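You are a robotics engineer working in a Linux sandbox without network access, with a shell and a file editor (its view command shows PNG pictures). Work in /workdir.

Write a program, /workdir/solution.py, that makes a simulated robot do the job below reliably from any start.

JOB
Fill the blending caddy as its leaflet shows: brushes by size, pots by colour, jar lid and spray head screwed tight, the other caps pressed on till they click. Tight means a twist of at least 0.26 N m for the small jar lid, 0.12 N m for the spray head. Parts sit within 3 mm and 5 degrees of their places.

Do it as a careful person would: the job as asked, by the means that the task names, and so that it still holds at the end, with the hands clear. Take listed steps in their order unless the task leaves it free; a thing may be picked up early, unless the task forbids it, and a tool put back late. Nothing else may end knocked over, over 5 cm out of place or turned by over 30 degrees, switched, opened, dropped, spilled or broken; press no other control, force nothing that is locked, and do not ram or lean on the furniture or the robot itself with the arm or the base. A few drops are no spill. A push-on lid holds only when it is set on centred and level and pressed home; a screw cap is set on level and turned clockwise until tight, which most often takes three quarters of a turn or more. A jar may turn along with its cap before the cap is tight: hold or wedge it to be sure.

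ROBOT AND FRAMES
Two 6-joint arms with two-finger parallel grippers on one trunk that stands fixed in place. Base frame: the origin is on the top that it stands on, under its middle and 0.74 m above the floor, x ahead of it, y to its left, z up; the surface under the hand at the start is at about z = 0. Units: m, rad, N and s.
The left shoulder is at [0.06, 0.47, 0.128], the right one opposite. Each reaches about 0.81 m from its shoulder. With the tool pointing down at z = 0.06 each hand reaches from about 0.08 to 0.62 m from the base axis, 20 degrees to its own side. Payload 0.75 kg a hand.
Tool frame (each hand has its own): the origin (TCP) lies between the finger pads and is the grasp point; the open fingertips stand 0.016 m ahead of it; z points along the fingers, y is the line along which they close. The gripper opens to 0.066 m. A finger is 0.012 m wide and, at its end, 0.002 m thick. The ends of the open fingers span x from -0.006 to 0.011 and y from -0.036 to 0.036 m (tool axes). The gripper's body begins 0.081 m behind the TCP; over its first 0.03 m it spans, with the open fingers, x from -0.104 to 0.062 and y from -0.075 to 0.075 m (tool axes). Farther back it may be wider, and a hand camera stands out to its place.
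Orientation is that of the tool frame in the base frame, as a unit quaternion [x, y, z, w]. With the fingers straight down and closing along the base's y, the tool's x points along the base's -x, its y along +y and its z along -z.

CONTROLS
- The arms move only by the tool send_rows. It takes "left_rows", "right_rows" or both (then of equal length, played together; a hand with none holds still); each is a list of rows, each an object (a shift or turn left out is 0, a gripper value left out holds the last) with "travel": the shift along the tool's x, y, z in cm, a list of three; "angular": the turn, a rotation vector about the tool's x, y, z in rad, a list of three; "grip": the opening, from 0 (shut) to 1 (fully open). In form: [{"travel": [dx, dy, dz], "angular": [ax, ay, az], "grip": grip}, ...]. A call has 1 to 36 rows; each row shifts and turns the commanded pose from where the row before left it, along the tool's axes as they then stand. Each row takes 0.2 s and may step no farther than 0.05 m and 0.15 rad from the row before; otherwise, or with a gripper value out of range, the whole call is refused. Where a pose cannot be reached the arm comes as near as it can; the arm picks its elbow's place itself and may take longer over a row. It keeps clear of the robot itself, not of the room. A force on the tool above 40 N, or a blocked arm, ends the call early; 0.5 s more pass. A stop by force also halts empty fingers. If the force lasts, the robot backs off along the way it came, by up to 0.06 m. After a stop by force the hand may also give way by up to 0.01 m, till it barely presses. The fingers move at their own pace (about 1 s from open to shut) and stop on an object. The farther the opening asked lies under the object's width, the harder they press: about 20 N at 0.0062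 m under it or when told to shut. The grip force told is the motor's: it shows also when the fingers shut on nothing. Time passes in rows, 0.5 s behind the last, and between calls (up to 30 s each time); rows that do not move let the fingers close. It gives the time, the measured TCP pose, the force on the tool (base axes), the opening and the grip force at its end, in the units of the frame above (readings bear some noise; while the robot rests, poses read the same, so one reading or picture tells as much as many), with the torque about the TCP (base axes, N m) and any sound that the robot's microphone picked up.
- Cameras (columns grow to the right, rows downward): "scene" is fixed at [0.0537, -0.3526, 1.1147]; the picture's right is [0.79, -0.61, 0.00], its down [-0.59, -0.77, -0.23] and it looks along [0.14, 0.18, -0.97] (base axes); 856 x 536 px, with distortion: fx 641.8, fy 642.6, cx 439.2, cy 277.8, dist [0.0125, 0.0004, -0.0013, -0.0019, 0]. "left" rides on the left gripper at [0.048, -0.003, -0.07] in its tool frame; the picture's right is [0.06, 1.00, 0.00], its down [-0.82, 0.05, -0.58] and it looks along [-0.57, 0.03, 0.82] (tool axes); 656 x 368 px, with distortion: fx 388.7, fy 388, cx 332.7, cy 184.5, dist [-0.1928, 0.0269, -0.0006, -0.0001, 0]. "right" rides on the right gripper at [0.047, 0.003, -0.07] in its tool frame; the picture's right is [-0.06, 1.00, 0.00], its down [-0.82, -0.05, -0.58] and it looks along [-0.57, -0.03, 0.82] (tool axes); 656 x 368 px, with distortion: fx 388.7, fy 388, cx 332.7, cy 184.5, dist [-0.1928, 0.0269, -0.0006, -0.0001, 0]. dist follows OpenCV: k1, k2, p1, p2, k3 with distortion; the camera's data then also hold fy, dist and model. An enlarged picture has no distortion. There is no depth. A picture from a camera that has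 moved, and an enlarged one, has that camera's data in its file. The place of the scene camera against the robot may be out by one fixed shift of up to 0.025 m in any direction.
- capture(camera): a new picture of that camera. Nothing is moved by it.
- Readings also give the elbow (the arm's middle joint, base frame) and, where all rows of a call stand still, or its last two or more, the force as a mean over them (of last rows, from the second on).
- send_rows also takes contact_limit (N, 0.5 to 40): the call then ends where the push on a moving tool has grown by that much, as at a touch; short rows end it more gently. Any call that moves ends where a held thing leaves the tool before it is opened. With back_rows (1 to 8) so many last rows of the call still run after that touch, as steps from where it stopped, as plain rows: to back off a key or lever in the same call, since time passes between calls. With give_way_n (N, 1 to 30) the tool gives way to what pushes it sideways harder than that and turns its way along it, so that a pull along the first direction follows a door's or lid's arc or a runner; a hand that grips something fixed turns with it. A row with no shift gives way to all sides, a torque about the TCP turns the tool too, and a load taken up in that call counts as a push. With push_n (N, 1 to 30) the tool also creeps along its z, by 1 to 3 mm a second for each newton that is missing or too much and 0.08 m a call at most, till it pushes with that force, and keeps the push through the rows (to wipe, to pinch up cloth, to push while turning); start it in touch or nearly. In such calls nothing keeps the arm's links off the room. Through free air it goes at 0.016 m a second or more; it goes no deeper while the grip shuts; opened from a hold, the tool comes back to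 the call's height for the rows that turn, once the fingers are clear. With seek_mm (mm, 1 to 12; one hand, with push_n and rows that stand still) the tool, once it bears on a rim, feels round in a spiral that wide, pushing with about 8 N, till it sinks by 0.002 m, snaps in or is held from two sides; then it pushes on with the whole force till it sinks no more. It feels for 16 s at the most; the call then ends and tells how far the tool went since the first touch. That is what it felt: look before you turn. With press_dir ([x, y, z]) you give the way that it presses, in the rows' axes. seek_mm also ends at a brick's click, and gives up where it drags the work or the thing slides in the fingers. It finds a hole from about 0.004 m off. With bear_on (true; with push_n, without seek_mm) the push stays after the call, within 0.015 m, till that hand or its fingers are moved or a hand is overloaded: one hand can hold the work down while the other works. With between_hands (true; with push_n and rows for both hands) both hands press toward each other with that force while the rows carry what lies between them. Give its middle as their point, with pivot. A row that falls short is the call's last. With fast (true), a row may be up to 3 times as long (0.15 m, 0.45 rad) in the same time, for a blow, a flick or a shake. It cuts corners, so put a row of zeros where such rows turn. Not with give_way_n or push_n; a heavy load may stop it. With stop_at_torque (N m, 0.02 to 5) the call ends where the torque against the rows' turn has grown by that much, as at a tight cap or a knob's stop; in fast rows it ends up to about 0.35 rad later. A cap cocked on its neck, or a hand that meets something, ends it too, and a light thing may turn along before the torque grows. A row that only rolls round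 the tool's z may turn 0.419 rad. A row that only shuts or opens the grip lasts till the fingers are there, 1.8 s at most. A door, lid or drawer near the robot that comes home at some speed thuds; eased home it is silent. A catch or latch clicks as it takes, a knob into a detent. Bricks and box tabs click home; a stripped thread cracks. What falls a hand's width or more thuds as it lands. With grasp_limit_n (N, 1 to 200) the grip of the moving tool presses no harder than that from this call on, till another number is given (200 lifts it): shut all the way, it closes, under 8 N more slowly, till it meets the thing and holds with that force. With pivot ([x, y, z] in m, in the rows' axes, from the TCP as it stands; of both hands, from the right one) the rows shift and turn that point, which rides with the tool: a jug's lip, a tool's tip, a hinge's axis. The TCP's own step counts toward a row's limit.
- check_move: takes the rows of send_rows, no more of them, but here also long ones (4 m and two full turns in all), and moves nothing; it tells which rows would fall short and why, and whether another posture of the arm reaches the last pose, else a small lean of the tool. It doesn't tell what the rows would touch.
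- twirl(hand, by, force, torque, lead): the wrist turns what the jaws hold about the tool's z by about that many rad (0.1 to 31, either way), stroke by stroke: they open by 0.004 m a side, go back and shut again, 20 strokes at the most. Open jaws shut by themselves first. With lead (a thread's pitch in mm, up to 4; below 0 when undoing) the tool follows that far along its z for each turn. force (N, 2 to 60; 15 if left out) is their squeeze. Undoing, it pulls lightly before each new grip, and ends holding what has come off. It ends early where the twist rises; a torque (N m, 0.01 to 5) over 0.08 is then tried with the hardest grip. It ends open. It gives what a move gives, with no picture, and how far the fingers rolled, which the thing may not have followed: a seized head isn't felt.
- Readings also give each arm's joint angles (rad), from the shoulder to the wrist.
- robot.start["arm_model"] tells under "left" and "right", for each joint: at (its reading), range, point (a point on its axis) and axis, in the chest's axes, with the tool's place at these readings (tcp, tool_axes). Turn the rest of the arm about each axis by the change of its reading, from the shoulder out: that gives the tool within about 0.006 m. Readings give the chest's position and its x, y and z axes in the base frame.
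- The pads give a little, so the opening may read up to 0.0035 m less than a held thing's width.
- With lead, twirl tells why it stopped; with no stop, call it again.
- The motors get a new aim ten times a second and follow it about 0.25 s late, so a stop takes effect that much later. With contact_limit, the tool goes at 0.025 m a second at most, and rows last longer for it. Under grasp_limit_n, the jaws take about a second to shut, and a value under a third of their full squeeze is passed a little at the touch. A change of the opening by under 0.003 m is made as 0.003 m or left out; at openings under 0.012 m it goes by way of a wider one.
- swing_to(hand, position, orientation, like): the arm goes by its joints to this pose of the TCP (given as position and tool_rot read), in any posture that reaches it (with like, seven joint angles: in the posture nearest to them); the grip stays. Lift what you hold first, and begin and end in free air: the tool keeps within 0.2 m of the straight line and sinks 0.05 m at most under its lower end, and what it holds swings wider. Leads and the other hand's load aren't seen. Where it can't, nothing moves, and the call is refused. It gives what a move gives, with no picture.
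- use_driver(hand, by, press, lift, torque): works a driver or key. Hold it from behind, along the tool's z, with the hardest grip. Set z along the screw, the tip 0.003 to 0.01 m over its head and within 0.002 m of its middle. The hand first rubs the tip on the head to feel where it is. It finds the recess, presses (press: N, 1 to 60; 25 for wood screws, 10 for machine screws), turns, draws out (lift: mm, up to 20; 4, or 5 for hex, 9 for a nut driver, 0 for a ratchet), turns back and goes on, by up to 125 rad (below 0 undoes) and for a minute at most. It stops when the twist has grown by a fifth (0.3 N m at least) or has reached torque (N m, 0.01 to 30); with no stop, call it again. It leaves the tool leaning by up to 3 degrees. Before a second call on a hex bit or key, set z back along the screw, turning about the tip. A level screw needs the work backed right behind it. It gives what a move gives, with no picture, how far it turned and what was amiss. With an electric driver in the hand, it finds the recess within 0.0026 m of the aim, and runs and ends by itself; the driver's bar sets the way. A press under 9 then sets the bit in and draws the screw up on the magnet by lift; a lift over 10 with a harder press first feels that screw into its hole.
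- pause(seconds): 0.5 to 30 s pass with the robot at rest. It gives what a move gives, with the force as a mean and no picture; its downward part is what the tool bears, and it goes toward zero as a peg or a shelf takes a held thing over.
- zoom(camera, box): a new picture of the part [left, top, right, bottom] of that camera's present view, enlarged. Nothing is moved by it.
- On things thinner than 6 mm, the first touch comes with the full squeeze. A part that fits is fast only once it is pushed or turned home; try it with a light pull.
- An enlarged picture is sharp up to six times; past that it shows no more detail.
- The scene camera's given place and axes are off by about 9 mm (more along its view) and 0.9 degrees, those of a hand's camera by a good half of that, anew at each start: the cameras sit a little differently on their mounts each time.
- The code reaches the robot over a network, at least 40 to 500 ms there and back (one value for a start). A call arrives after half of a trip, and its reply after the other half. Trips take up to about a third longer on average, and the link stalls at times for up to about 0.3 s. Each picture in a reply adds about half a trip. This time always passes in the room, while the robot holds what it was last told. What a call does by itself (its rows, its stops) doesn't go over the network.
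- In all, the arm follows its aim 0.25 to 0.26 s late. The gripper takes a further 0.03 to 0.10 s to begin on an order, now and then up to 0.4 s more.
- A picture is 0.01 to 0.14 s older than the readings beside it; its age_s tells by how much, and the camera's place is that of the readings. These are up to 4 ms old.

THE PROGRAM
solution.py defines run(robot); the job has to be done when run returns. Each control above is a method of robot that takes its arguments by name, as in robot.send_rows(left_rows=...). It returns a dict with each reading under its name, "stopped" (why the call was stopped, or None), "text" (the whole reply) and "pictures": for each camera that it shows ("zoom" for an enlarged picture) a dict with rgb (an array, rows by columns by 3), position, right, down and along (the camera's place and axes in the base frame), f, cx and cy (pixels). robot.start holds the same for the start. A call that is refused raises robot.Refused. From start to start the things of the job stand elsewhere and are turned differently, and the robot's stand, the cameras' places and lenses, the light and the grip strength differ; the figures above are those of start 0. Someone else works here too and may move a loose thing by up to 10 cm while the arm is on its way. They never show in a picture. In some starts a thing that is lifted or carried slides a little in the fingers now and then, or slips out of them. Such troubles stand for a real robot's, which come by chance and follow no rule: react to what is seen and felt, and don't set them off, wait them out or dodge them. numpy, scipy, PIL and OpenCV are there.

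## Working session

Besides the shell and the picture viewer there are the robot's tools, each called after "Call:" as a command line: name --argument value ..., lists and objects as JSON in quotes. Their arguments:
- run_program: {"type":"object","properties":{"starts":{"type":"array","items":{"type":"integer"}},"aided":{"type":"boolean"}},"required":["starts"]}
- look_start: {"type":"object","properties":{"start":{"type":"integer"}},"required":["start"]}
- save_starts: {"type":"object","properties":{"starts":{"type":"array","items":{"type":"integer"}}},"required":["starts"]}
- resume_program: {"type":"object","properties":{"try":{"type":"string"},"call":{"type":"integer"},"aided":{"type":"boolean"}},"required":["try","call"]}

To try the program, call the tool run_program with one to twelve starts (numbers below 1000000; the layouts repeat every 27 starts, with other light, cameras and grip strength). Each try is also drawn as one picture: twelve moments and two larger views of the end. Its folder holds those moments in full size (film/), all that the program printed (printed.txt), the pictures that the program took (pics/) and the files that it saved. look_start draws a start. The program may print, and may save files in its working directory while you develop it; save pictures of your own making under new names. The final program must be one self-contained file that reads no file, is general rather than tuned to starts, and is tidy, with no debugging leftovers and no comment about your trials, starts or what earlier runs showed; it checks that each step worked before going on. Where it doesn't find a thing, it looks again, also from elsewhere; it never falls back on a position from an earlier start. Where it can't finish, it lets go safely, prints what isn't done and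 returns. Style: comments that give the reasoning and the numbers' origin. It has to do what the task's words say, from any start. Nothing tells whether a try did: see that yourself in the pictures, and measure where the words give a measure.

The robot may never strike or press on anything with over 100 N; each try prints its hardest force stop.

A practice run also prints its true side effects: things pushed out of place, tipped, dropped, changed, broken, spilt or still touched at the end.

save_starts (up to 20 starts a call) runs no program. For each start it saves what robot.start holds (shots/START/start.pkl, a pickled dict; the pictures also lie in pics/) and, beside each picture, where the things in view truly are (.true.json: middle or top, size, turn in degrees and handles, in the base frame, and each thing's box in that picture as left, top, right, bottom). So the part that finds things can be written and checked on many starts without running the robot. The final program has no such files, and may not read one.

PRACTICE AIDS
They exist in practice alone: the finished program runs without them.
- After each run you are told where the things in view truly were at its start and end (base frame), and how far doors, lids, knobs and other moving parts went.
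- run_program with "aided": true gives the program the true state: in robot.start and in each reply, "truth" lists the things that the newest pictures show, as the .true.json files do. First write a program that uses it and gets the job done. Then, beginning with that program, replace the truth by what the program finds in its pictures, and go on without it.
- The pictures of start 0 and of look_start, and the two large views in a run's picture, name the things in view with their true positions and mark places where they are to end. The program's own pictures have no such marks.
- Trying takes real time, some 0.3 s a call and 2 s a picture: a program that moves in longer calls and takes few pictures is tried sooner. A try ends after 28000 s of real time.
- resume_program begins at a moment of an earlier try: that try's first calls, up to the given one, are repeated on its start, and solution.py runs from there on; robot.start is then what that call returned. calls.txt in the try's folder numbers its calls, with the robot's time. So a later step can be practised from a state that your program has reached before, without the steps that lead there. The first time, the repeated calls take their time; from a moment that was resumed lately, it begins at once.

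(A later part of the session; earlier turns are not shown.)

```bash
cd /workdir; cat src/40_shapes.py
```

```text
# ------------------------------------------------------------------------------------------------
# The caddy and its parts. Sizes were measured in close pictures and are given in millimetres.
# ------------------------------------------------------------------------------------------------

def ring_edge(centre, radius, sense=0, spacing=4 * MM):
    around = circle(max(14, int(2 * np.pi * radius / spacing)))
    return np.asarray(centre) + radius * around, np.cross(Z, around), sense


def straight_edge(start, end, spacing=4 * MM):
    start, end = np.asarray(start, float), np.asarray(end, float)
    count = max(2, int(length(end - start) / spacing))
    return start + (np.arange(count)[:, None] + 0.5) / count * (end - start), unit(end - start), 0


def frame_edges(half_x, half_y, z, spacing):
    corners = np.array([[-1, -1, 1], [1, -1, 1], [1, 1, 1], [-1, 1, 1]]) * [half_x, half_y, z]
    return [straight_edge(a, b, spacing) for a, b in zip(corners, np.roll(corners, 1, 0))]


def end_patch(radius, z, facing=1):
    """Points on a round end, with the way they face. Patches are where a part's colours are read."""
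    points = np.vstack([z * Z + scale * radius * circle(6) for scale in (0.3, 0.7)])
    return points, facing * Z + 0 * points


class Solid:
    """A box, or a cylinder along its z, by the pose of its middle and its half sizes."""

    def __init__(self, pose, half, cylinder=False):
        self.pose, self.half, self.cylinder = pose, np.array(half, float), cylinder
        base = circle(12) if cylinder else grid([-1, 1], [-1, 1], [0])
        self.corners = moved(pose, np.vstack([base + Z, base - Z]) * self.half)
        self.low, self.high = self.corners.min(0), self.corners.max(0)

    def distance(self, points):
        local = abs((points - self.pose[:3, 3]) @ self.pose[:3, :3])
        if self.cylinder:
            local = np.stack([length(local[..., :2]), local[..., 2]], -1)
        beyond = local - self.half[-local.shape[-1]:]
        return length(np.maximum(beyond, 0)) + np.minimum(beyond.max(-1), 0)

    def crosses(self, ends):
        """Whether it is in the way of straight lines between two sets of ends, with 0.5 mm to spare."""
        start, end = (ends - self.pose[:3, 3]) @ self.pose[:3, :3] / (self.half + 0.5 * MM)
        way = end - start + 1e-9
        # Along each of its axes, a line is within it for a stretch: the middle and half length of that.
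        middle, half = -start / way, 1 / abs(way)
        if self.cylinder:
            across = np.sum(way[..., :2] ** 2, -1, keepdims=True)
            middle[..., :2] = -np.sum(start[..., :2] * way[..., :2], -1, keepdims=True) / across
            miss = length((start + middle * way)[..., :2])[..., None]
            half[..., :2] = np.sqrt(np.maximum(1 - miss ** 2, 0) / across)
        return np.maximum((middle - half).max(-1), 0) < np.minimum((middle + half).min(-1), 1)

    def at(self, pose):
        return Solid(pose @ self.pose, self.half, self.cylinder)

    def balls(self):
        """Balls (x, y, z, radius) at most 16 mm apart that stand for it when it is carried."""
        xs, ys, zs = (np.linspace(-half, half, int(half / 0.008) + 2) for half in self.half)
        points = np.vstack([circle(10) * self.half + z * Z for z in zs]) if self.cylinder else grid(xs, ys, zs)
        return np.c_[moved(self.pose, points), np.full(len(points), 0.5 * MM)]


def box(pose, low, high):
    low, high = np.array(low, float), np.array(high, float)
    return Solid(pose @ shift((low + high) / 2), (high - low) / 2)


def rod(start, end, radius):
    start, end = np.array(start, float), np.array(end, float)
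    return Solid(shift((start + end) / 2) @ swing(Z, end - start + 1e-9), [radius, radius, length(end - start) / 2], True)


PAD = np.array([2.5, 0, 11]) * MM    # where the fingers bear on a part, in the tool frame


def holds(heights, leans, rolls=(0,)):
    """Tool poses that pinch a part on its z axis at a height, leaning away from that axis (deg).

    With a negative lean the camera is on the upper side of the hand.
    """
    height, lean, roll = grid(heights, leans, rolls).T
    return turn(2, roll * DEG) @ shift(height[:, None] * MM * Z) @ turn(1, np.pi - lean * DEG) @ shift(-PAD)


def rim_holds(leans):
    """The same for flat parts: the lowest corner of the fingertips stays 2.5 mm above their foot."""
    return np.vstack([holds([2.5 + 5 * np.cos(lean * DEG) + 6.5 * abs(np.sin(lean * DEG))], [lean]) for lean in leans])


def yaws(step, full=360):
    return turn(2, np.arange(0, full, step) * DEG)


class Turned:
    """A round part along its z.

    outline lists radius and height from the bottom up, and for a flattened part its half thickness
    along y. rings are the circles that show on it, or in it through a mouth of some radius. grips
    lists its kinds of holds: tool poses, and its width there. Its colour shows between the heights tinted, or else on its top.
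    """

    spins = np.arange(24) * 15 * DEG    # turns about its z that change nothing
    rests = np.eye(4)[None]             # the poses in which it can be left on the table
    attitudes = rests                   # and those in which it is looked for
    falls, rescues = [], []             # more attitudes for when it has fallen, and more kinds of holds
    doubles = rests                     # moves after which its edges look much the same
    slack = 0.3 * MM                    # how much its radius may seem to be off
    graze = 0.15                        # seen at less of a slant, the rings on its wall run together

    def __init__(self, outline, rings, grips, spacing=2, mouth=0, tinted=None):
        self.outline = np.array([(*row, row[0])[:3] for row in outline]) * MM
        self.rings, self.spacing = np.array(rings) * MM, spacing * MM
        self.holds, self.mouth = [(poses, width * MM) for poses, width in grips], mouth * MM
        self.radius, self.bottom, self.top = self.outline[:, 0].max(), self.outline[0, 1], self.outline[-1, 1]
        self.reach = np.hypot(self.radius, (self.top - self.bottom) / 2)    # from its middle
        self.patches = [self.wall_patch(*tinted) if tinted else end_patch(self.radius, self.top)]
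        self.bulk = [Solid(shift((a[1] + b[1]) / 2 * Z), [radius, thickness, (b[1] - a[1]) / 2], thickness == radius)
                     for a, b in zip(self.outline, self.outline[1:]) if b[1] > a[1]
                     for radius, _, thickness in [np.maximum(a, b)]]

    def lying(self, height, dip=0):
        """Its pose with the middle at a height (mm) and the upper end dipping by an angle (deg)."""
        return shift(height * MM * Z) @ turn(1, (90 + dip) * DEG) @ turn(2, 90 * DEG) @ shift(-self.top / 2 * Z)

    def section(self, z):
        """Half width and half thickness at a height."""
        return np.stack([np.interp(z, self.outline[:, 1], self.outline[:, axis]) for axis in (0, 2)], -1)

    def wall_patch(self, low, high):
        heights = np.linspace(low, high, 6).repeat(12) * MM
        facing = np.tile(circle(12), (6, 1))
        return np.c_[(self.section(heights) - 0.4 * MM) * facing[:, :2], heights], facing

    def hides(self, points, eye, slants):
        """Whether the body lies between points and the eye, or within some slant of that line."""
        steps = np.geomspace(MM, 0.08, 24)[:, None]
        rays = points[:, None] + steps * unit(eye - points)[:, None]
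        grown = np.minimum(slants[:, None, None] * steps, 1.5 * MM) - 0.15 * MM
        inside = length(rays[..., :2] / (self.section(rays[..., 2]) + grown)) < 1
        hidden = np.any(inside & (rays[..., 2] > self.bottom) & (rays[..., 2] < self.top), 1)
        if self.mouth and eye[2] > self.top:
            exits = points + (eye - points) * (self.top - points[:, 2:]) / (eye[2] - points[:, 2:])
            inner = length(points[:, :2]) < self.section(points[:, 2])[:, 0] - 0.7 * MM
            hidden &= ~(inner & (length(exits[:, :2]) < self.mouth))
        return hidden

    def pieces(self, eye):
        pieces = []
        for radius, z in self.rings:
            points, along, sense = ring_edge(z * Z, radius, 0, self.spacing)
            flatten = [1, self.section(z)[1] / self.section(z)[0], 1]
            pieces.append((points * flatten, unit(along * flatten), sense))
        for (r0, z0, t0), (r1, z1, t1) in zip(self.outline, self.outline[1:]):
            # A cone's outline runs where its surface is edge-on to the eye.
            seen = eye[:2] * [1, (r0 + r1) / (t0 + t1)]
            cosine = (r0 + (r1 - r0) / (z1 - z0 + 1e-9) * (eye[2] - z0)) / (length(seen) + 1e-9)
            if z1 - z0 > 2 * MM and abs(cosine) < 0.97:
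                for angle in heading(seen) + np.array([-1, 1]) * np.arccos(cosine):
                    out = np.array([np.cos(angle), np.sin(angle), 1])
                    pieces.append(straight_edge(out * [r0, t0, z0], out * [r1, t1, z1], self.spacing))
        return pieces

    def edges(self, eye):
        edges = Edges(self.pieces(eye))
        return edges.only(~self.hides(edges.points, eye, self.graze * (edges.group < len(self.rings))))


class Brush(Turned):
    """From the tip of the handle up to the bristles, with its flat along x."""

    spins, graze = np.array([0, np.pi]), 0
    rests = Turned.rests[:0]    # flat on the table it is hard to get at
    # Let go in its hole in the bridge, it drops into its seat, or leans there with its tip on the caddy's top.
    stands = np.array([np.eye(4)] + [shift(14 * MM * Z) @ about(53 * MM * Z, twist(np.r_[tilt * DEG * side, 0, 0, 0]))
                                     for tilt in range(7, 20, 2) for side in circle(36)])

    def __init__(self, handle, neck, head, long):
        outline = [(2, 0), (3, 3), (handle, 57), (handle, 110), (neck, 152, min(neck, 0.85 * handle)),
                   (0.96 * head, 173, 3.5), (0.96 * head, 188, 3), (head, long, 1.5)]
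        # Held on the round part of the handle, between the two rails of its rack.
        grips = holds([112], [-75, -65, -55, 55, 65, 75], np.arange(0, 180, 10))
        super().__init__(outline, [(2, 0), (3, 3), (neck, 152), (0.96 * head, 188), (head, long)], [(grips, 2 * handle)], 3,
                         tinted=(40, 140))
        self.patches.append(self.wall_patch(190, long - 2))
        self.doubles = np.vstack([shift(np.arange(-45, 46, 3)[:, None] * MM * Z) @ about(self.top / 2 * Z, turn(1, flip))
                                  for flip in (0, np.pi)])
        # On its rack; on the table, half off the rack or across other brushes.
        self.attitudes, *self.falls = (yaws(2) @ self.lying(*how) for how in ((19.5, 1.5), (7.5, 0), (15, 7), (31, 0)))
        self.rescues = [(grips @ shift(-3 * MM * Z), 2 * handle * MM)]    # by the very fingertips


class Vessel(Turned):
    """If it has fallen on its side, it is taken at a slant, so that it can be stood up."""

    def __init__(self, *sizes, **more):
        super().__init__(*sizes, **more)
        poses, width = self.holds[0]
        self.falls = np.split(yaws(6) @ self.lying(self.radius / MM), 2)
        self.rescues = [(holds([spot(poses[0], PAD)[2] / MM], ANY_WAY[9:15]), width)]


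class Capped(Vessel):
    """A vessel with its screw cap on at a height, held by the cap."""

    def __init__(self, vessel, cap, height):
        lower = [row for row in vessel.outline / MM if row[1] < height]
        upper = [row + height * Y for row in cap.outline / MM if row[1] >= 0]
        upper = upper[np.argmax([row[0] for row in upper]):]
        rings = [ring for ring in vessel.rings / MM if ring[1] < height]
        rings += [ring + [0, height] for ring in cap.rings / MM if ring[1] >= 0]
        super().__init__(lower + [[lower[-1][0], height]] + upper, rings,
                         [(shift(height * MM * Z) @ poses, width / MM) for poses, width in cap.holds[:1]])
        self.height, self.foot = height * MM, 2 * vessel.radius
        self.patches = [(points + self.height * Z, facing) for points, facing in cap.patches] + vessel.patches


class Squeezed:
    """A thin-walled part as it looks between the fingers: narrower along its y by a factor."""

    def __init__(self, shape, factor):
        self.shape, self.scale = shape, np.array([1, factor, 1])
        self.bottom, self.top, self.slack = shape.bottom, shape.top, shape.slack

    def edges(self, eye):
        edges = self.shape.edges(eye / self.scale)
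        edges.points, edges.along = edges.points * self.scale, unit(edges.along * self.scale)
        return edges


class Caddy:
    """The caddy's frame lies under its middle: x along the rows, y from the pots to the brushes."""

    TOP, FLOOR, slack = 25.6 * MM, 12 * MM, 0
    HALF = np.array([145, 97, 12.8]) * MM
    # x, y and radius of each part's hole, as the leaflet assigns them
    HOLES = {name: np.array(hole) * MM for name, hole in {
        'white pot': (-99, -65, 20), 'teal pot': (-33, -65, 20),
        'blue pot': (33, -65, 20), 'purple pot': (99, -65, 20),
        'bottle': (-90, 3, 19), 'jar': (0, 3, 25), 'cup': (90, 3, 25),
        'white brush': (-95, 75, 5.7), 'green brush': (-57, 75, 5.7), 'blue brush': (-15, 75, 5.7),
        'red brush': (34, 75, 5.7), 'black brush': (90, 75, 5.7)}.items()}
    POSTS = np.array([[-128, 75, 0], [128, 75, 0]]) * MM
    SHOULDER, PIN_TOP = 74 * MM, 89.5 * MM

    def __init__(self):
        # A dark hole looks 0.33 mm smaller in radius than it is.
        pieces = [ring_edge([x, y, self.TOP], radius - 0.33 * MM, 1, 3 * MM) for x, y, radius in self.HOLES.values()]
        self.outline = Edges(pieces + frame_edges(*self.HALF[:2], self.TOP, 10 * MM))
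        self.bulk = [Solid(shift(self.HALF * Z), self.HALF)] + [
            rod(post + low * Z, post + high * Z, radius) for post in self.POSTS
            for low, high, radius in ((self.TOP, self.SHOULDER, 8 * MM), (self.SHOULDER, self.PIN_TOP, 4 * MM))]

    def edges(self, eye):
        return self.outline


class Bridge:
    """Its frame lies under its middle, and on the caddy it is turned like the caddy's."""

    HALF = np.array([142, 17, 5]) * MM
    HOLES = np.array([(-128, 4.8), (-95, 6.2), (-57, 7.2), (-15, 8.2), (34, 9.2), (90, 10.2), (128, 4.8)]) * MM
    spins, bottom, top, radius, reach, slack = np.zeros(1), 0, 10 * MM, 143 * MM, 143 * MM, 0
    rests, attitudes, doubles, falls, rescues = yaws(90), yaws(1.5), Turned.doubles, [], []
    patches = [(grid([-0.11, -0.035, 0.01, 0.06], [-0.01, 0.01], [top]), np.tile(Z, (8, 1)))]

    def __init__(self):
        # Only the holes tell where it lies along its length, so they get most of the points.
        self.outline = Edges([ring_edge([x, 0, self.top], radius, 0, 2 * MM) for x, radius in self.HOLES]
                             + frame_edges(self.HALF[0], 16.8 * MM, self.top, 7 * MM))
        self.bulk = [Solid(shift(self.HALF * Z), self.HALF)]
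        grips = rim_holds([0, -15, 15, -30, 30])
        grips = np.vstack([shift(x * MM * X) @ grips for x in (0, -20, 20, -40, 40, -55, 55)])
        self.holds = [(np.vstack([grips, turn(2, np.pi) @ grips]), 34 * MM)]

    def edges(self, eye):
        return self.outline


class Block:
    """The wooden stand that the spray head comes in. It stays where it is."""

    HALF = np.array([24.1, 24.1, 27.5]) * MM
    bottom, top, reach, slack = 0, 55 * MM, 40 * MM, 0
    attitudes, doubles = yaws(6, 90), Turned.doubles
    patches = [(grid([-0.018, 0.018], [-0.018, 0.018], [top]), np.tile(Z, (4, 1)))]

    def __init__(self):
        self.bulk = [Solid(shift(self.HALF * Z), self.HALF)]

    def edges(self, eye):
        pieces = frame_edges(*self.HALF[:2], self.top, 3 * MM) + [ring_edge(self.top * Z, 4.8 * MM, 1)]
        for side in turn(2, np.arange(4) * 90 * DEG):
            left, right = moved(side, self.HALF * [[1, -1, 0], [1, 1, 0]])
            if eye @ side[:3, 0] > self.HALF[0]:
                pieces += [straight_edge(a, b, 3 * MM) for a, b in
                           ((left, right), (left, left + self.top * Z), (right, right + self.top * Z))]
        return Edges(pieces)


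class Leaflet:
    """An A3 sheet on a wedge-shaped stand. Its frame lies at the middle of its lower edge, z up the sheet."""

    WIDTH, HEIGHT, LEAN, slack = 0.42, 0.3, 30 * DEG, 0

    def __init__(self, side=1):
        # Only its lower edge and the side toward the table's middle are in the pictures.
        corners = np.array([[0, side, 1], [0, side, 0], [0, -side, 0]]) * [0, self.WIDTH / 2, self.HEIGHT]
        self.outline = Edges([straight_edge(a, b, 8 * MM) for a, b in zip(corners, corners[1:])])
        self.bulk = [box(np.eye(4), [-3 * MM, -self.WIDTH / 2, -0.01], [0.17, self.WIDTH / 2, self.HEIGHT])]

    def edges(self, eye):
        return self.outline


UPRIGHT = [0, -10, 10, -20, 20, -30, 30, -40, 40]
ANY_WAY = UPRIGHT + [-50, 50, -60, 60, -70, 70, -80, 80]
ACROSS = [-90, 90, -100, 100, -110, 110, -120, 120, -130, 130]
CADDY, BRIDGE, BLOCK, LEAFLET = Caddy(), Bridge(), Block(), Leaflet()
POT = Vessel([(19, 0), (19, 43.8)], [(19, 0), (19, 11.6), (19, 32.4), (19, 43.8), (17.65, 43.8)],
             [(holds([31], UPRIGHT), 38)], tinted=(16, 28))
POT.patches.append(end_patch(17 * MM, POT.top))
POT_LID = Turned([(21.45, 0), (21.45, 11.3)], [(21.45, 0), (21.4, 11.3)], [(rim_holds(UPRIGHT[:7]), 43), (rim_holds(ANY_WAY[7:11]), 43)])
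JAR_LID = Turned([(23.6, 0), (23.6, 12.8)], [(23.6, 0), (23.6, 12.8)], [(rim_holds(UPRIGHT[:7]), 47.2), (rim_holds(ANY_WAY[7:11]), 47.2)])
CUP = Vessel([(23.5, 0), (28, 66)], [(23.5, 0), (22.2, 3), (28, 66), (26.5, 66)], [(holds([52], UPRIGHT), 54.5)],
             mouth=26.2, tinted=(20, 60))
JAR = Vessel([(24, 0), (24, 43), (21, 49.5), (21, 62)], [(24, 0), (22.4, 2), (24, 18.3), (24, 40.3), (21, 62), (19.6, 62)],
             [(holds([35], UPRIGHT), 48)], mouth=19.3, tinted=(5, 42))
BOTTLE = Vessel([(18, 0), (18, 48.3), (10.1, 58), (10.1, 73.7)], [(18, 0), (16.9, 2), (18, 48.3), (10.1, 73.7), (8.9, 73.7)],
                [(holds([39], UPRIGHT), 36)], mouth=8.6, tinted=(10, 45))
# The spray head's frame lies at the lower rim of its collar, with the dip tube below it.
SPRAY_HEAD = Turned([(1.85, -48), (1.85, 0), (13.7, 0), (13.7, 19.7), (8.6, 19.7), (8.6, 31), (7.5, 31), (7.5, 47.8)],
                    [(1.85, -48), (13.7, 0), (13.7, 19.7), (8.6, 31), (7, 47.8)],
                    [(holds([11], ANY_WAY), 27.4), (holds([11], ACROSS), 27.4), (holds([41], ANY_WAY[9:] + ACROSS[:4]), 15),
                     (holds([-36], ANY_WAY[-2:] + ACROSS), 3.7)], 1.5, tinted=(2, 45))
OVERCAP = Turned([(10.8, 0), (10.7, 32)], [(10.8, 0), (10.7, 32)],
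                 [(holds([19], ANY_WAY), 21.5), (holds([16], ACROSS), 21.5)], 1.5, tinted=(4, 28))
VESSELS = POT, CUP, JAR, BOTTLE
CAPPED = {JAR_LID: Capped(JAR, JAR_LID, 53.4), SPRAY_HEAD: Capped(BOTTLE, SPRAY_HEAD, 57)}
# The spray head lies on the edges of its collar and its top, which tilts it by 13 degrees.
COMPASS = turn(2, np.arange(8) * 135 * DEG)
SPRAY_HEAD.rests = COMPASS @ shift(17.8 * MM * Z) @ turn(1, 103 * DEG)
SPRAY_HEAD.attitudes = yaws(6) @ SPRAY_HEAD.rests[0]
OVERCAP.rests = np.vstack([OVERCAP.rests, COMPASS @ shift([-16 * MM, 0, 11 * MM]) @ turn(1, 90 * DEG)])
OVERCAP.patches += [end_patch(9 * MM, 0, -1), end_patch(9 * MM, OVERCAP.top)]
OVERCAP.doubles = about(OVERCAP.top / 2 * Z, turn(0, [0, np.pi]))
OVERCAP.attitudes = np.vstack([OVERCAP.attitudes, yaws(8, 180) @ OVERCAP.rests[1]])
# Radius of the handle, half widths at the ferrule and at the bristles, and length.
BRUSHES = {'black': Brush(8.7, 13.1, 25.8, 225), 'red': Brush(7.8, 10, 20, 219.5), 'blue': Brush(6.8, 6.6, 12.8, 213.5),
           'green': Brush(5.9, 4.9, 9.7, 211.5), 'white': Brush(5.1, 4.3, 6.4, 209)}


# The colours of each part's patches, as the logarithms of red, green and blue over those of the
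# bare table. They are medians of many pictures, and vary by about 0.1 in brightness, 0.03 in hue.
BRISTLES, WOOD = (-0.36, -0.68, -1.15), (-0.04, -0.19, -0.36)
CLIPPED = 250    # from this value on, a picture no longer tells how bright something is
COLOURS = {
    'block': [(0.04, -0.07, -0.22)], 'bridge': [(-0.71, -0.92, -1.03)], 'cup': [(-0.1, -0.2, -0.8)],
    'black brush': [(-1.48, -1.45, -1.32), BRISTLES], 'red brush': [(-0.35, -1.31, -1.23), BRISTLES],
    'blue brush': [(-1.43, -1.27, -0.51), BRISTLES], 'green brush': [(-1.23, -0.8, -0.92), BRISTLES],
    'white brush': [(-0.07, -0.06, 0.03), BRISTLES], 'jar': [(-0.14, -0.13, -0.08)], 'bottle': [(-0.62, -0.42, -0.08)],
    'jar lid': [(-1.25, -1.19, -0.99)], 'spray head': [(0.03, 0.04, 0.12)],
    'overcap': [(0.05, -0.38, -1.02), (-0.9, -1.6, -2.6), (-0.4, -0.85, -1.3)],
    'purple pot': [(-1.05, -1.35, -0.65), (-0.62, -1.01, -0.06)], 'blue pot': [(-1.5, -1.2, -0.38), (-1.12, -0.66, 0.21)],
    'teal pot': [(-1.2, -0.5, -0.4), (-0.73, 0.07, 0.18)], 'white pot': [(-0.3, -0.32, -0.29), (0.21, 0.25, 0.32)],
    'purple lid': [(-0.61, -0.89, -0.08)], 'blue lid': [(-0.79, -0.5, 0.25)],
    'teal lid': [(-0.75, -0.01, 0.13)], 'white lid': [(0.21, 0.23, 0.31)]}


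class Part:
    """A part and its seat in the caddy's frame. gates are the heights over the seat at which it
    has to pass into a hole or over a rim. Once in, it comes to rest no higher than rest."""

    def __init__(self, name, shape, place=(0, 0), height=0, gates=(), rest=3.5, vessel=None, tight=0, snaps=False):
        self.name, self.shape, self.colours = name, shape, np.array(COLOURS[name])
        self.seat = shift([place[0], place[1], height])
        self.gates, self.rest = np.array(gates) * MM, rest * MM
        self.vessel = vessel    # the name of what it still has to be screwed on
        self.tight = tight      # the twist that it still has to be given (N m)
        self.snaps = snaps      # whether it still has to click
        self.pose = None        # where it was last, unless it is in a hand
        self.lost = True        # whether it has to be looked for
        self.seated = False
        self.bar = 0.2          # the merit that a close look has to find for it to count as there

    def solids(self):
        return [] if self.pose is None else [solid.at(self.pose) for solid in self.shape.bulk]

    def join(self, vessel):
        """Once its thread has taken, a cap and its vessel are one part."""
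        self.name, self.shape, self.vessel = 'closed ' + vessel.name, CAPPED[self.shape], None
        self.colours = np.vstack([self.colours, vessel.colours])
        self.seat, self.gates, self.rest = vessel.seat, vessel.gates, vessel.rest


def leaflet_parts():
    """All parts, in the order of the leaflet's steps."""
    holes, floor = CADDY.HOLES, CADDY.FLOOR
    colours = ['purple', 'blue', 'teal', 'white']
    parts = [Part('bridge', BRIDGE, CADDY.POSTS.mean(0), CADDY.SHOULDER, [15.5])]
    parts += [Part(colour + ' brush', shape, holes[colour + ' brush'], floor, [72, 13.6], 7)
              for colour, shape in BRUSHES.items()]
    parts += [Part(name, shape, holes[name], floor, [13.6]) for name, shape in (('cup', CUP), ('jar', JAR), ('bottle', BOTTLE))]
    parts += [Part('jar lid', JAR_LID, holes['jar'], 65.4 * MM, [8.6], 5.5, 'jar', 0.26),
              Part('spray head', SPRAY_HEAD, holes['bottle'], 69 * MM, [65, 17], 6.5, 'bottle', 0.12),
              Part('overcap', OVERCAP, holes['bottle'], 90.6 * MM, [26, 11], 5.5, snaps=True)]
    parts += [Part(colour + ' pot', POT, holes[colour + ' pot'], floor, [13.6]) for colour in colours]
    parts += [Part(colour + ' lid', POT_LID, holes[colour + ' pot'], 47.3 * MM, [8.7], 5.5, snaps=True) for colour in colours]
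    return {part.name: part for part in parts}
```

```bash
cd /workdir; cat tmp/b3.py; cat tmp/dry.py; cat dev/trace.py; cat tmp/a6.py
```

```text
from kv import *
def tops():
    for d in sorted(glob.glob('/workdir/runs/060_*')):
        for t in pickle.load(open(d+'/tops.pkl','rb')):
            t['v']=thaw(t['view'],Fake); t['run']=d.split('start')[1]
            tr=t['truth'][t['name'].replace('brush','blending brush')]; t['yaw']=(tr['yaw']-heading(t['caddy'][:3,0])/DEG+90)%180-90; t['tilt']=tr['tilt']
            yield t
if __name__=='__main__':
    T=list(tops()); print(len(T)); z=T[0]['zoom']; print({k:v for k,v in z.items() if k!='rgb'}, z['rgb'].shape, T[0]['v'].stated)
    ims=[]
    for t in T[0:10:2]:
        ims+= [overlay(t['v'],BRUSHES[t['name'].split()[0]],t['pose'])[:368], t['zoom']['rgb'][:368,:656,:3]]
    save_im('m.png',[cv2.resize(i,None,fx=.75,fy=.75,interpolation=cv2.INTER_AREA) for i in ims],4)
from ortho import *
import lib
class Fake:
    class Refused(Exception): pass
STATE={}
def put(arm,angles):
    r=angles-arm.offsets
    for _ in range(3): r=r+angles-arm.true_angles(r)
    arm.readings=r; arm.goal=angles
def follow(self,*legs,speed=1.,opening=None,load=None,free=True):
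    STATE['t']+=.2*sum(len(self.timed(l,speed)) for l in legs)+.7; put(self,legs[-1][-1])
    if opening is not None: self.opening=opening
def guide(self,pose,touching=False,load=None):
    a=self.angles_for(pose)
    if np.isnan(a).any(): raise Trouble('end of reach')
    put(self,a); return 0
def grip(self,o): self.opening=o if o else self.hold.width-.001
Arm.follow,Arm.guide,Arm.grip,Arm.take_hold=follow,guide,grip,lambda s:None
def roll(self,a): self.readings=self.readings+a*np.eye(6)[5]; return 0
Arm.roll=roll
def lean(h): return np.degrees(np.arctan2(-h.pose[2,0],-h.pose[2,2]))
class Dry(Job):
    def picture(self,arm): return None
    def sight_part(self,v,part): return part.pose
    def sight_held(self,arm,v): return 1
    def find_caddy(self): self.jostled=False
    def fit_caddy(self,v,p): return type('F',(),dict(count=0,share=0))
    def sight_caddy(self,arm,v): return self.caddy
    def seen_seated(self,views,part,bar): return True
    def calibrate(self): pass
    def take_stock(self): pass
    def sight_foot(self,h,v,p): return p
    def search(self,part): part.lost=False
    def descend(self,arm,tool,touch,passed=-np.inf):
        h=max(passed-.001,0); arm.guide(shift(h*Z)@tool); return h
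    def press(self,arm,tool): arm.held.snaps=False
    def twist_tight(self,arm,helper):
        helper.hold=Hold(helper,None,arm.held.shape.foot,FULL_OPENING); self.centre_on_foot(helper,arm.tool@arm.grasp); self.back_off(helper); return 1
    def join_vessel(self,arm):
        cap,vessel=arm.held,self.parts[arm.held.vessel]; lower=shift(-CAPPED[cap.shape].height*Z)
        cap.join(self.parts.pop(vessel.name)); arm.hold,arm.origin=arm.hold.at(inverse(lower)@arm.hold.pose),vessel.pose; arm.first_grasp=arm.grasp=arm.grasp@lower
    def take(self,part,hold):
        arm=super().take(part,hold); r=Space(arm,self.obstacles(arm,part),hold.opening).room(arm.angles,floor=False)
        self.note_=f'{part.name}:{arm.name[0]}{lean(hold):.0f}'+('g' if hold.gap<.005 else '')+(f'w{hold.width*1e3:.0f}' if hold.width!=part.shape.holds[0][1] else '')+(f'({r*1e3:.0f})' if r<.005 else ''); self.flag=r<.005
        return arm
    def release(self,arm,pose):
        part=arm.held; r=Space(arm,self.obstacles(arm,part),arm.hold.opening).room(arm.angles,floor=False); e=arm.ease(arm.angles); seat=self.over_seat(part,pose) and np.cos(heading((inverse(self.seat_of(part))@pose)[:3,0])-part.shape.spins).max()>.99
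        if self.flag or not seat or r<.005 or e<.5 or VERB: OUT.append(self.note_+('' if seat else '>S')+(f'[{r*1e3:.0f}]' if r<.005 else '')+(f'e{e:.1f}' if e<.5 else ''))
        super().release(arm,pose)
VERB='-v' in sys.argv
def state(n):
    w=undump(f'/workdir/data/s{n}.pkl',Fake); w.__class__=Dry; w.robot=Fake; w.jostled=False; Part.bar=.2; Part.touch_ups=4; w.random=np.random.default_rng(1); STATE['t']=0
    return w
if __name__=='__main__':
  for n in map(int,[a for a in sys.argv[1:] if a!='-v']):
    w=state(n); OUT=[]; t=time.time(); lib.print=lambda s:OUT.append('!'+s) if '!'+s not in OUT else None
    try: w.prepare(); w.fill()
    except Trouble as e: OUT.append('FAIL')
    except Exception: traceback.print_exc()
    print(n,f'cpu {time.time()-t:.0f} mv {STATE["t"]:.0f}',' '.join(OUT),flush=True)
else: OUT=[]


# ---- tracing (development only) ----
import builtins
class G: aims = 0; robot = None; log = None; raw = None; n = 0; fits = []; truth = {}; troubles = []; stats = []; job = None
def say(*a):
    builtins.print(f'c{G.robot.calls} t{G.robot.now:.0f}', *a, file=G.log, flush=True)
def print(*a):
    G.troubles.append(f'c{G.robot.calls} ' + ' '.join(map(str, a))); say('!!!', *a)
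def mm(v): return '(' + ' '.join(f'{x * 1e3:.1f}' for x in np.ravel(v)) + ')'
def dg(v): return '(' + ' '.join(f'{x / DEG:.1f}' for x in np.ravel(v)) + ')'
def lean_of(h): return np.degrees(np.arctan2(-(h.pose[2, 0]), -h.pose[2, 2]))
def extra(r): return ' | '.join(l for l in r['text'].split('\n') if l and not l.startswith(('left', 'right', 'chest', 'time', 'truth')))[:200]
def wrap(cls, name):
    def deco(g):
        f = getattr(cls, name); setattr(cls, name, lambda self, *a, **k: g(f, self, *a, **k))
    return deco
_fit2 = Fit.__init__
def _fit3(self, views, shape, *a, **k):
    _fit2(self, views, shape, *a, **k); self.shape = shape; G.fits = G.fits[-12:] + [self]
Fit.__init__ = _fit3
def shot(tag, view, *pairs):
    im = None
    for shape, pose, col in pairs: im = overlay(view, shape, pose, im, col)
    cv2.imwrite(f'c{view.call:04d}_{tag}.jpg', im[:, :, ::-1], [cv2.IMWRITE_JPEG_QUALITY, 85])
def fit_of(pose):
    return next((f for f in G.fits[::-1] if np.allclose(f.pose, pose, atol=1e-7)), G.fits[-1])
def q(f): return f'{f.count:.0f}/{len(f.hits)}'
@wrap(Workplace, 'picture')
def _(f, w, arm):
    v = f(w, arm); v.call = G.robot.calls; t = G.robot.last.get('truth', []); t = t['things'] if isinstance(t, dict) else t
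    for x in t: G.truth[x['name']] = x
    if w.stocked: KEPT.append(dict(call=v.call, readings=v.readings, opening=v.opening, arm=arm.name, truth=t, caddy=w.caddy, held=arm.held and arm.held.name, grasp=arm.grasp, first=arm.first_grasp))
    return v
KEPT = []
@wrap(Arm, 'take_readings')
def _(f, arm, r):
    f(arm, r)
    if G.raw: builtins.print(f'c{G.robot.calls} t{G.robot.now:.1f} {arm.name[0]} {sys._getframe(2).f_code.co_name} at {mm(arm.tool[:3, 3])} miss {mm((arm.tool - arm.tool_at(getattr(arm, "goal", arm.angles)))[:3, 3])} F {r[arm.name + "_ft_force"]} M {r[arm.name + "_moment"]} w {arm.opening * 1e3:.1f} {r[arm.name + "_finger_force"]} {extra(r)}', file=G.raw, flush=True)
    if G.log and 'heard' in r['text']: say('   ', [l for l in r['text'].split('\n') if 'heard' in l])
import sys
@wrap(Hands, 'sight_part')
def _(f, w, v, part):
    before = part.pose
    try: pose = f(w, v, part)
    except Trouble:
        shot('lost', v, (part.shape, before, (255, 0, 0))); raise
    ft = fit_of(pose); say(f'  sight {q(ft)} merit {merit_of(ft, [v], part, .9):.2f} moved {mm((pose - before)[:3, 3])} turned {dg(untwist(pose @ inverse(before))[:3])}')
    shot('part', v, (part.shape, before, (255, 0, 0)), (part.shape, pose, (0, 255, 0))); return pose
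@wrap(Hands, 'take')
def _(f, w, part, hold):
    arm = hold.arm; say(f' take {part.name} {arm.name} lean {lean_of(hold):.0f} head {heading(hold.pose[:3, 1]) / DEG:.0f} w {hold.width * 1e3:.1f} gap {hold.gap * 1e3:.1f} at {mm(part.pose[:3, 3])}')
    f(w, part, hold); say(f'  held w {arm.opening * 1e3:.1f} off {mm(untwist(arm.grasp @ arm.hold.pose)[3:])} ease {arm.ease(arm.angles):.1f}'); return arm
@wrap(Hands, 'sight_held')
def _(f, w, arm, v):
    before = arm.grasp; share = f(w, arm, v); ft = fit_of(v.tool @ arm.grasp); d = untwist(shift(-PAD) @ arm.grasp @ inverse(before) @ shift(PAD))
    say(f'  in hand {q(ft)} slip {dg(d[:3])} {mm(d[3:])} w {arm.opening * 1e3:.1f}'); G.held = [(arm.held.shape, v.tool @ before, (255, 0, 0)), (ft.shape, ft.pose, (0, 255, 0))]; shot('held', v, *G.held); return share
@wrap(Hands, 'sight_caddy')
def _(f, w, arm, v):
    before = w.caddy
    try: pose = f(w, arm, v)
    except Trouble:
        say(f'  caddy {q(G.fits[-1])}'); shot('held', v, *G.held, (CADDY, G.fits[-1].pose, (0, 255, 255))); raise
    ft = G.fits[-1]; s = arm.held.seat if arm.held else np.eye(4)
    say(f'  caddy {q(ft)} seat moved {mm((ft.pose @ s - before @ s)[:3, 3])}'); shot('held', v, *G.held, (CADDY, pose, (0, 255, 255))); return pose
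@wrap(Hands, 'descend')
def _(f, w, arm, tool, touch):
    h = f(w, arm, tool, touch); say(f'  descend touch {touch * 1e3:.0f} -> {h * 1e3:.1f} side {mm((arm.tool - tool)[:2, 3])}' + (' BLOCKED' if h > arm.held.rest else ' AIR' if h == DEEPEST else '')); return h
@wrap(Arm, 'seek')
def _(f, arm):
    before = arm.tool; f(arm); say('  seek', mm((arm.tool - before)[:3, 3]), extra(G.robot.last)); G.stats.append('seek:' + arm.held.name)
@wrap(Fitter, 'press')
def _(f, w, arm, tool):
    was = clicked(arm); f(w, arm, tool); say(f'  press (clicked before {was}) -> {clicked(arm)} at {mm((arm.tool - tool)[:3, 3])}')
@wrap(Fitter, 'insert')
def _(f, w, arm, seat):
    G.aims = 0; say(f' insert {arm.held.name} ease {arm.ease(arm.angles):.1f}')
    try: f(w, arm, seat)
    finally:
        if G.aims > 1: G.stats.append(f'{arm.held.name}x{G.aims}')
@wrap(Fitter, 'aim')
def _(f, w, arm, seat):
    G.aims += 1; return f(w, arm, seat)
@wrap(Fitter, 'run_down')
def _(f, w, arm):
    z = arm.tool[2, 3]; f(w, arm); say(f'  run down: sunk {(z - arm.tool[2, 3]) * 1e3:.1f} to {mm((arm.tool @ arm.grasp - w.seat_of(arm.held))[:3, 3])}')
@wrap(Fitter, 'sight_foot')
def _(f, w, helper, vessel, pose):
    new = f(w, helper, vessel, pose); ft = G.fits[-1]; say(f'  foot {q(ft)} moved {mm((ft.pose - pose)[:3, 3])}'); shot('foot', ft.views[0], (vessel.shape, pose, (255, 0, 0)), (vessel.shape, ft.pose, (0, 255, 0))); return new
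@wrap(Arm, 'roll')
def _(f, arm, angle):
    m = f(arm, angle); G.rolls.append(f'{m:.2f}' if angle > .1 else f'f{m:.2f}' if angle > 0 else '/'); return m
@wrap(Fitter, 'twist_tight')
def _(f, w, arm, helper):
    G.rolls = []; r = 0
    try: r = f(w, arm, helper); return r
    finally: say('  twist', ' '.join(G.rolls), f'=> {r:.2f}'); G.stats.append(f'T{r:.2f}')
@wrap(Job, 'seen_seated')
def _(f, w, views, part, bar):
    before = part.pose; ok = f(w, views, part, bar); ft = G.fits[-1]; off = inverse(w.seat_of(part)) @ ft.pose; d = untwist(off); v = views[0]
    say(f'  seated {part.name} {q(ft)} merit {merit_of(ft, views, part, .9):.2f} off {mm(d[3:])} {dg(d[:3])} mid {mm(spot(off, part.shape.top / 2 * Z)[:2])}' + ' LOST' * (not ok) + (' true ' + true_off(w, part) if isinstance(part.shape, Brush) else ''))
    if len(views) < 4 or not ok:
        for v in views: shot('seated', v, (part.shape, before, (255, 0, 0)), (part.shape, ft.pose, (0, 255, 0)))
    return ok
def true_off(w, part):
    x, c = G.truth.get(part.name.replace('brush', 'blending brush')), G.truth.get('blending caddy')
    if x is None: return ''
    frame = w.caddy.copy(); frame[:2, 3] = c['centre'][:2]
    return f"{mm(spot(inverse(frame @ part.seat), x['centre'])[:2])} tilt {x['tilt']} yaw {(x['yaw'] - c['yaw'] + 45) % 90 - 45:.0f}"
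@wrap(Workplace, 'fit_caddy')
def _(f, w, views, pose):
    ft = f(w, views, pose); d = untwist(inverse(w.caddy) @ ft.pose); say(f'  fit caddy {q(ft)} {mm(d[3:])} {dg(d[2])}'); return ft
@wrap(Fitter, 'work_in')
def _(f, w, arm, tool):
    G.n = 0; r = f(w, arm, tool)
    if G.n: G.stats.append(f'{arm.held.name}:{G.n}{"+" if r else "-"}')
    return r
for _name in ('tap', 'hook'):
    @wrap(Fitter, _name)
    def _(f, w, arm, tool, rim, name=_name):
        G.n += 1; say('  ' + name); return f(w, arm, tool, rim)
@wrap(Job, 'look_again')
def _(f, w):
    say('== final look'); save(w); f(w); say(' to do', [p.name for p in w.to_do()]); G.stats.append('final:' + ','.join(p.name for p in w.to_do()))
@wrap(Workplace, 'search')
def _(f, w, part):
    before = {p: p.pose for p in w.parts.values()}; say('search', part.name)
    try: f(w, part)
    finally: say(' found', {p.name: mm(spot(p.pose, p.shape.top / 2 * Z) - spot(b, p.shape.top / 2 * Z)) + f' up {p.pose[2, 2]:.2f} z {spot(p.pose, p.shape.top / 2 * Z)[2]:.3f}' + ' LOST' * bool(p.lost) for p, b in before.items() if b is not None and (p is part or length((p.pose - b)[:3, 3]) > .003)})
def save(w):
    keep = w.views, w.sightings, w.random; w.views, w.sightings, w.random = [], [], None
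    dump(f'w{G.robot.calls}.pkl', w); w.views, w.sightings, w.random = keep
for _name in ('install', 'stage'):
    @wrap(Job, _name)
    def _(f, w, part, name=_name):
        if name == 'install': say('==', part.name); save(w)
        return f(w, part)
@wrap(Workplace, 'take_stock')
def _(f, w):
    if RESUME is None: f(w); say('stocked', [p.name for p in w.parts.values() if p.lost], round(w.wall, 3), [l[:2, 3].round(3).tolist() for l in w.leaflets]); save(w)
@wrap(Workplace, 'calibrate')
def _(f, w):
    if RESUME is None: f(w); say('calibrated', len(w.sightings))
STAGE = False
@wrap(Job, 'prepare')
def _(f, w):
    G.job = w
    if RESUME is None or STAGE: f(w)
def judge():
    """Offsets of the parts from their seats by the last truth (aided runs only)."""
    if not G.truth: return ''
    w = G.job; r = G.robot.capture(camera='scene'); t = r.get('truth', []); t = t['things'] if isinstance(t, dict) else t
    for x in t: G.truth[x['name']] = x
    pickle.dump((G.truth, w.caddy), open('end.pkl', 'wb'))
    c = G.truth['blending caddy']; frame = w.caddy.copy(); frame[:2, 3] = c['centre'][:2]; out = []
    for name, x in G.truth.items():
        key = name.replace('blending ', '').replace('paint ', '').replace('small mist ', '').replace('small retarder ', '').replace('rinse ', '').replace('brush bridge', 'bridge').replace('pot lid', 'lid')
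        part = leaflet_parts().get(key)
        if part is None: continue
        d = spot(inverse(frame), x['centre']) - spot(part.seat, part.shape.top / 2 * Z); off = length(d[:2]) / MM
        yaw = (x['yaw'] - heading(frame[:3, 0]) / DEG + 45) % 90 - 45
        if 'brush' in key: out.append(f'{key[:3]} {off:.1f}/{x["tilt"]}/{yaw:.0f}')
        elif off > 2.2 or x['tilt'] > 2 or abs(d[2]) > 2 * MM: out.append(f'{key} {mm(d)}/{x["tilt"]}')
    return ' | '.join(out)
RESUME = None
_run, _Job = run, Job
def run(robot):
    global Job
    G.robot = Spy(robot); G.log, G.raw = open('log.txt', 'w'), open('raw.txt', 'w'); t = time.process_time()
    if RESUME:
        w = undump(RESUME, G.robot); w.random = np.random.default_rng(2); G.robot.calls = int(RESUME.split('/w')[-1][:-4]); w.robot = G.robot
        for a in w.arms: a.robot = G.robot
        Job = lambda robot: w
    try: _run(G.robot)
    except Exception: builtins.print(traceback.format_exc()[-1200:]); traceback.print_exc(file=G.log)
    pickle.dump(KEPT, open('kept.pkl', 'wb'))
    with contextlib.suppress(Exception): builtins.print(judge())
    builtins.print(G.robot.stamp(), f'cpu {time.process_time() - t:.0f}', ' '.join(G.stats)); builtins.print('\n'.join(G.troubles)[-1200:])
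@wrap(Arm, 'follow')
def _(f, arm, *legs, **k):
    start = arm.angles
    try: f(arm, *legs, **k)
    except Trouble as e:
        if 'fell short' in str(e):
            say('SHORT from', start.round(2), 'goal', arm.goal.round(2), 'at', arm.angles.round(2), [l[:330] for l in G.robot.last['text'].split('\n') if not re.match(r'(left|right)_|chest|time|truth', l)])
            pickle.dump((legs, k, arm.name, arm.errors, arm.angles, G.robot.last['text']), open(f'short{G.robot.calls}.pkl', 'wb'))
        raise
import re
from ortho import *
import lib
from kv import mm
def run(n):
    w,T=load(n)
    for a in w.arms: a.white=table_colour([v for v in w.views if v.arm is a],w.caddy)
    rec={}; mer=[]
    g0=lib.Relief.guesses
    def g(s,shape,att,al,c):
        r=g0(s,shape,att,al,60 if c>4 else c)
        if c>4: rec[shape]=r
        return r[:c]
    m0=lib.match
    def m(v,p,pose,b):
        r=m0(v,p,pose,b); mer.append((p,*r)); return r
    lib.Relief.guesses=g; lib.match=m; lib.Workplace.find_mouth=lambda s,f:None
    t=time.time(); w.take_stock(); t=time.time()-t; lib.Relief.guesses=g0; lib.match=m0
    out=[]
    for p in w.parts.values():
        pose=p.pose if p.pose is not None else shift([.376,.235,0])
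        mid=lambda q: spot(q,(p.shape.top+p.shape.bottom)/2*Z)
        k=[i for i,(v,q) in enumerate(rec[p.shape]) if length(mid(q)-mid(pose))<(.05 if 'brush' in p.name else .012)]
        me=max([a or 0 for q,a,b in mer if q is p and b is p.pose],default=0)
        if p.lost or (k and k[0]>6) or me<.34 or p.name=='jar': out.append(f"{p.name}{' LOST'*p.lost} r{k[0] if k else '-'} v{rec[p.shape][k[0]][0] if k else 0:.2f} m{me:.2f}")
    print(n,f'{t:.0f}s',' | '.join(out),flush=True)
    w.views=[]; w.random=None; w.sightings=[]; dump(f'/workdir/data/s{n}.pkl',w) if 'save' in sys.argv else 0
for n in sys.argv[1:]:
    if n!='save': run(int(n))
```

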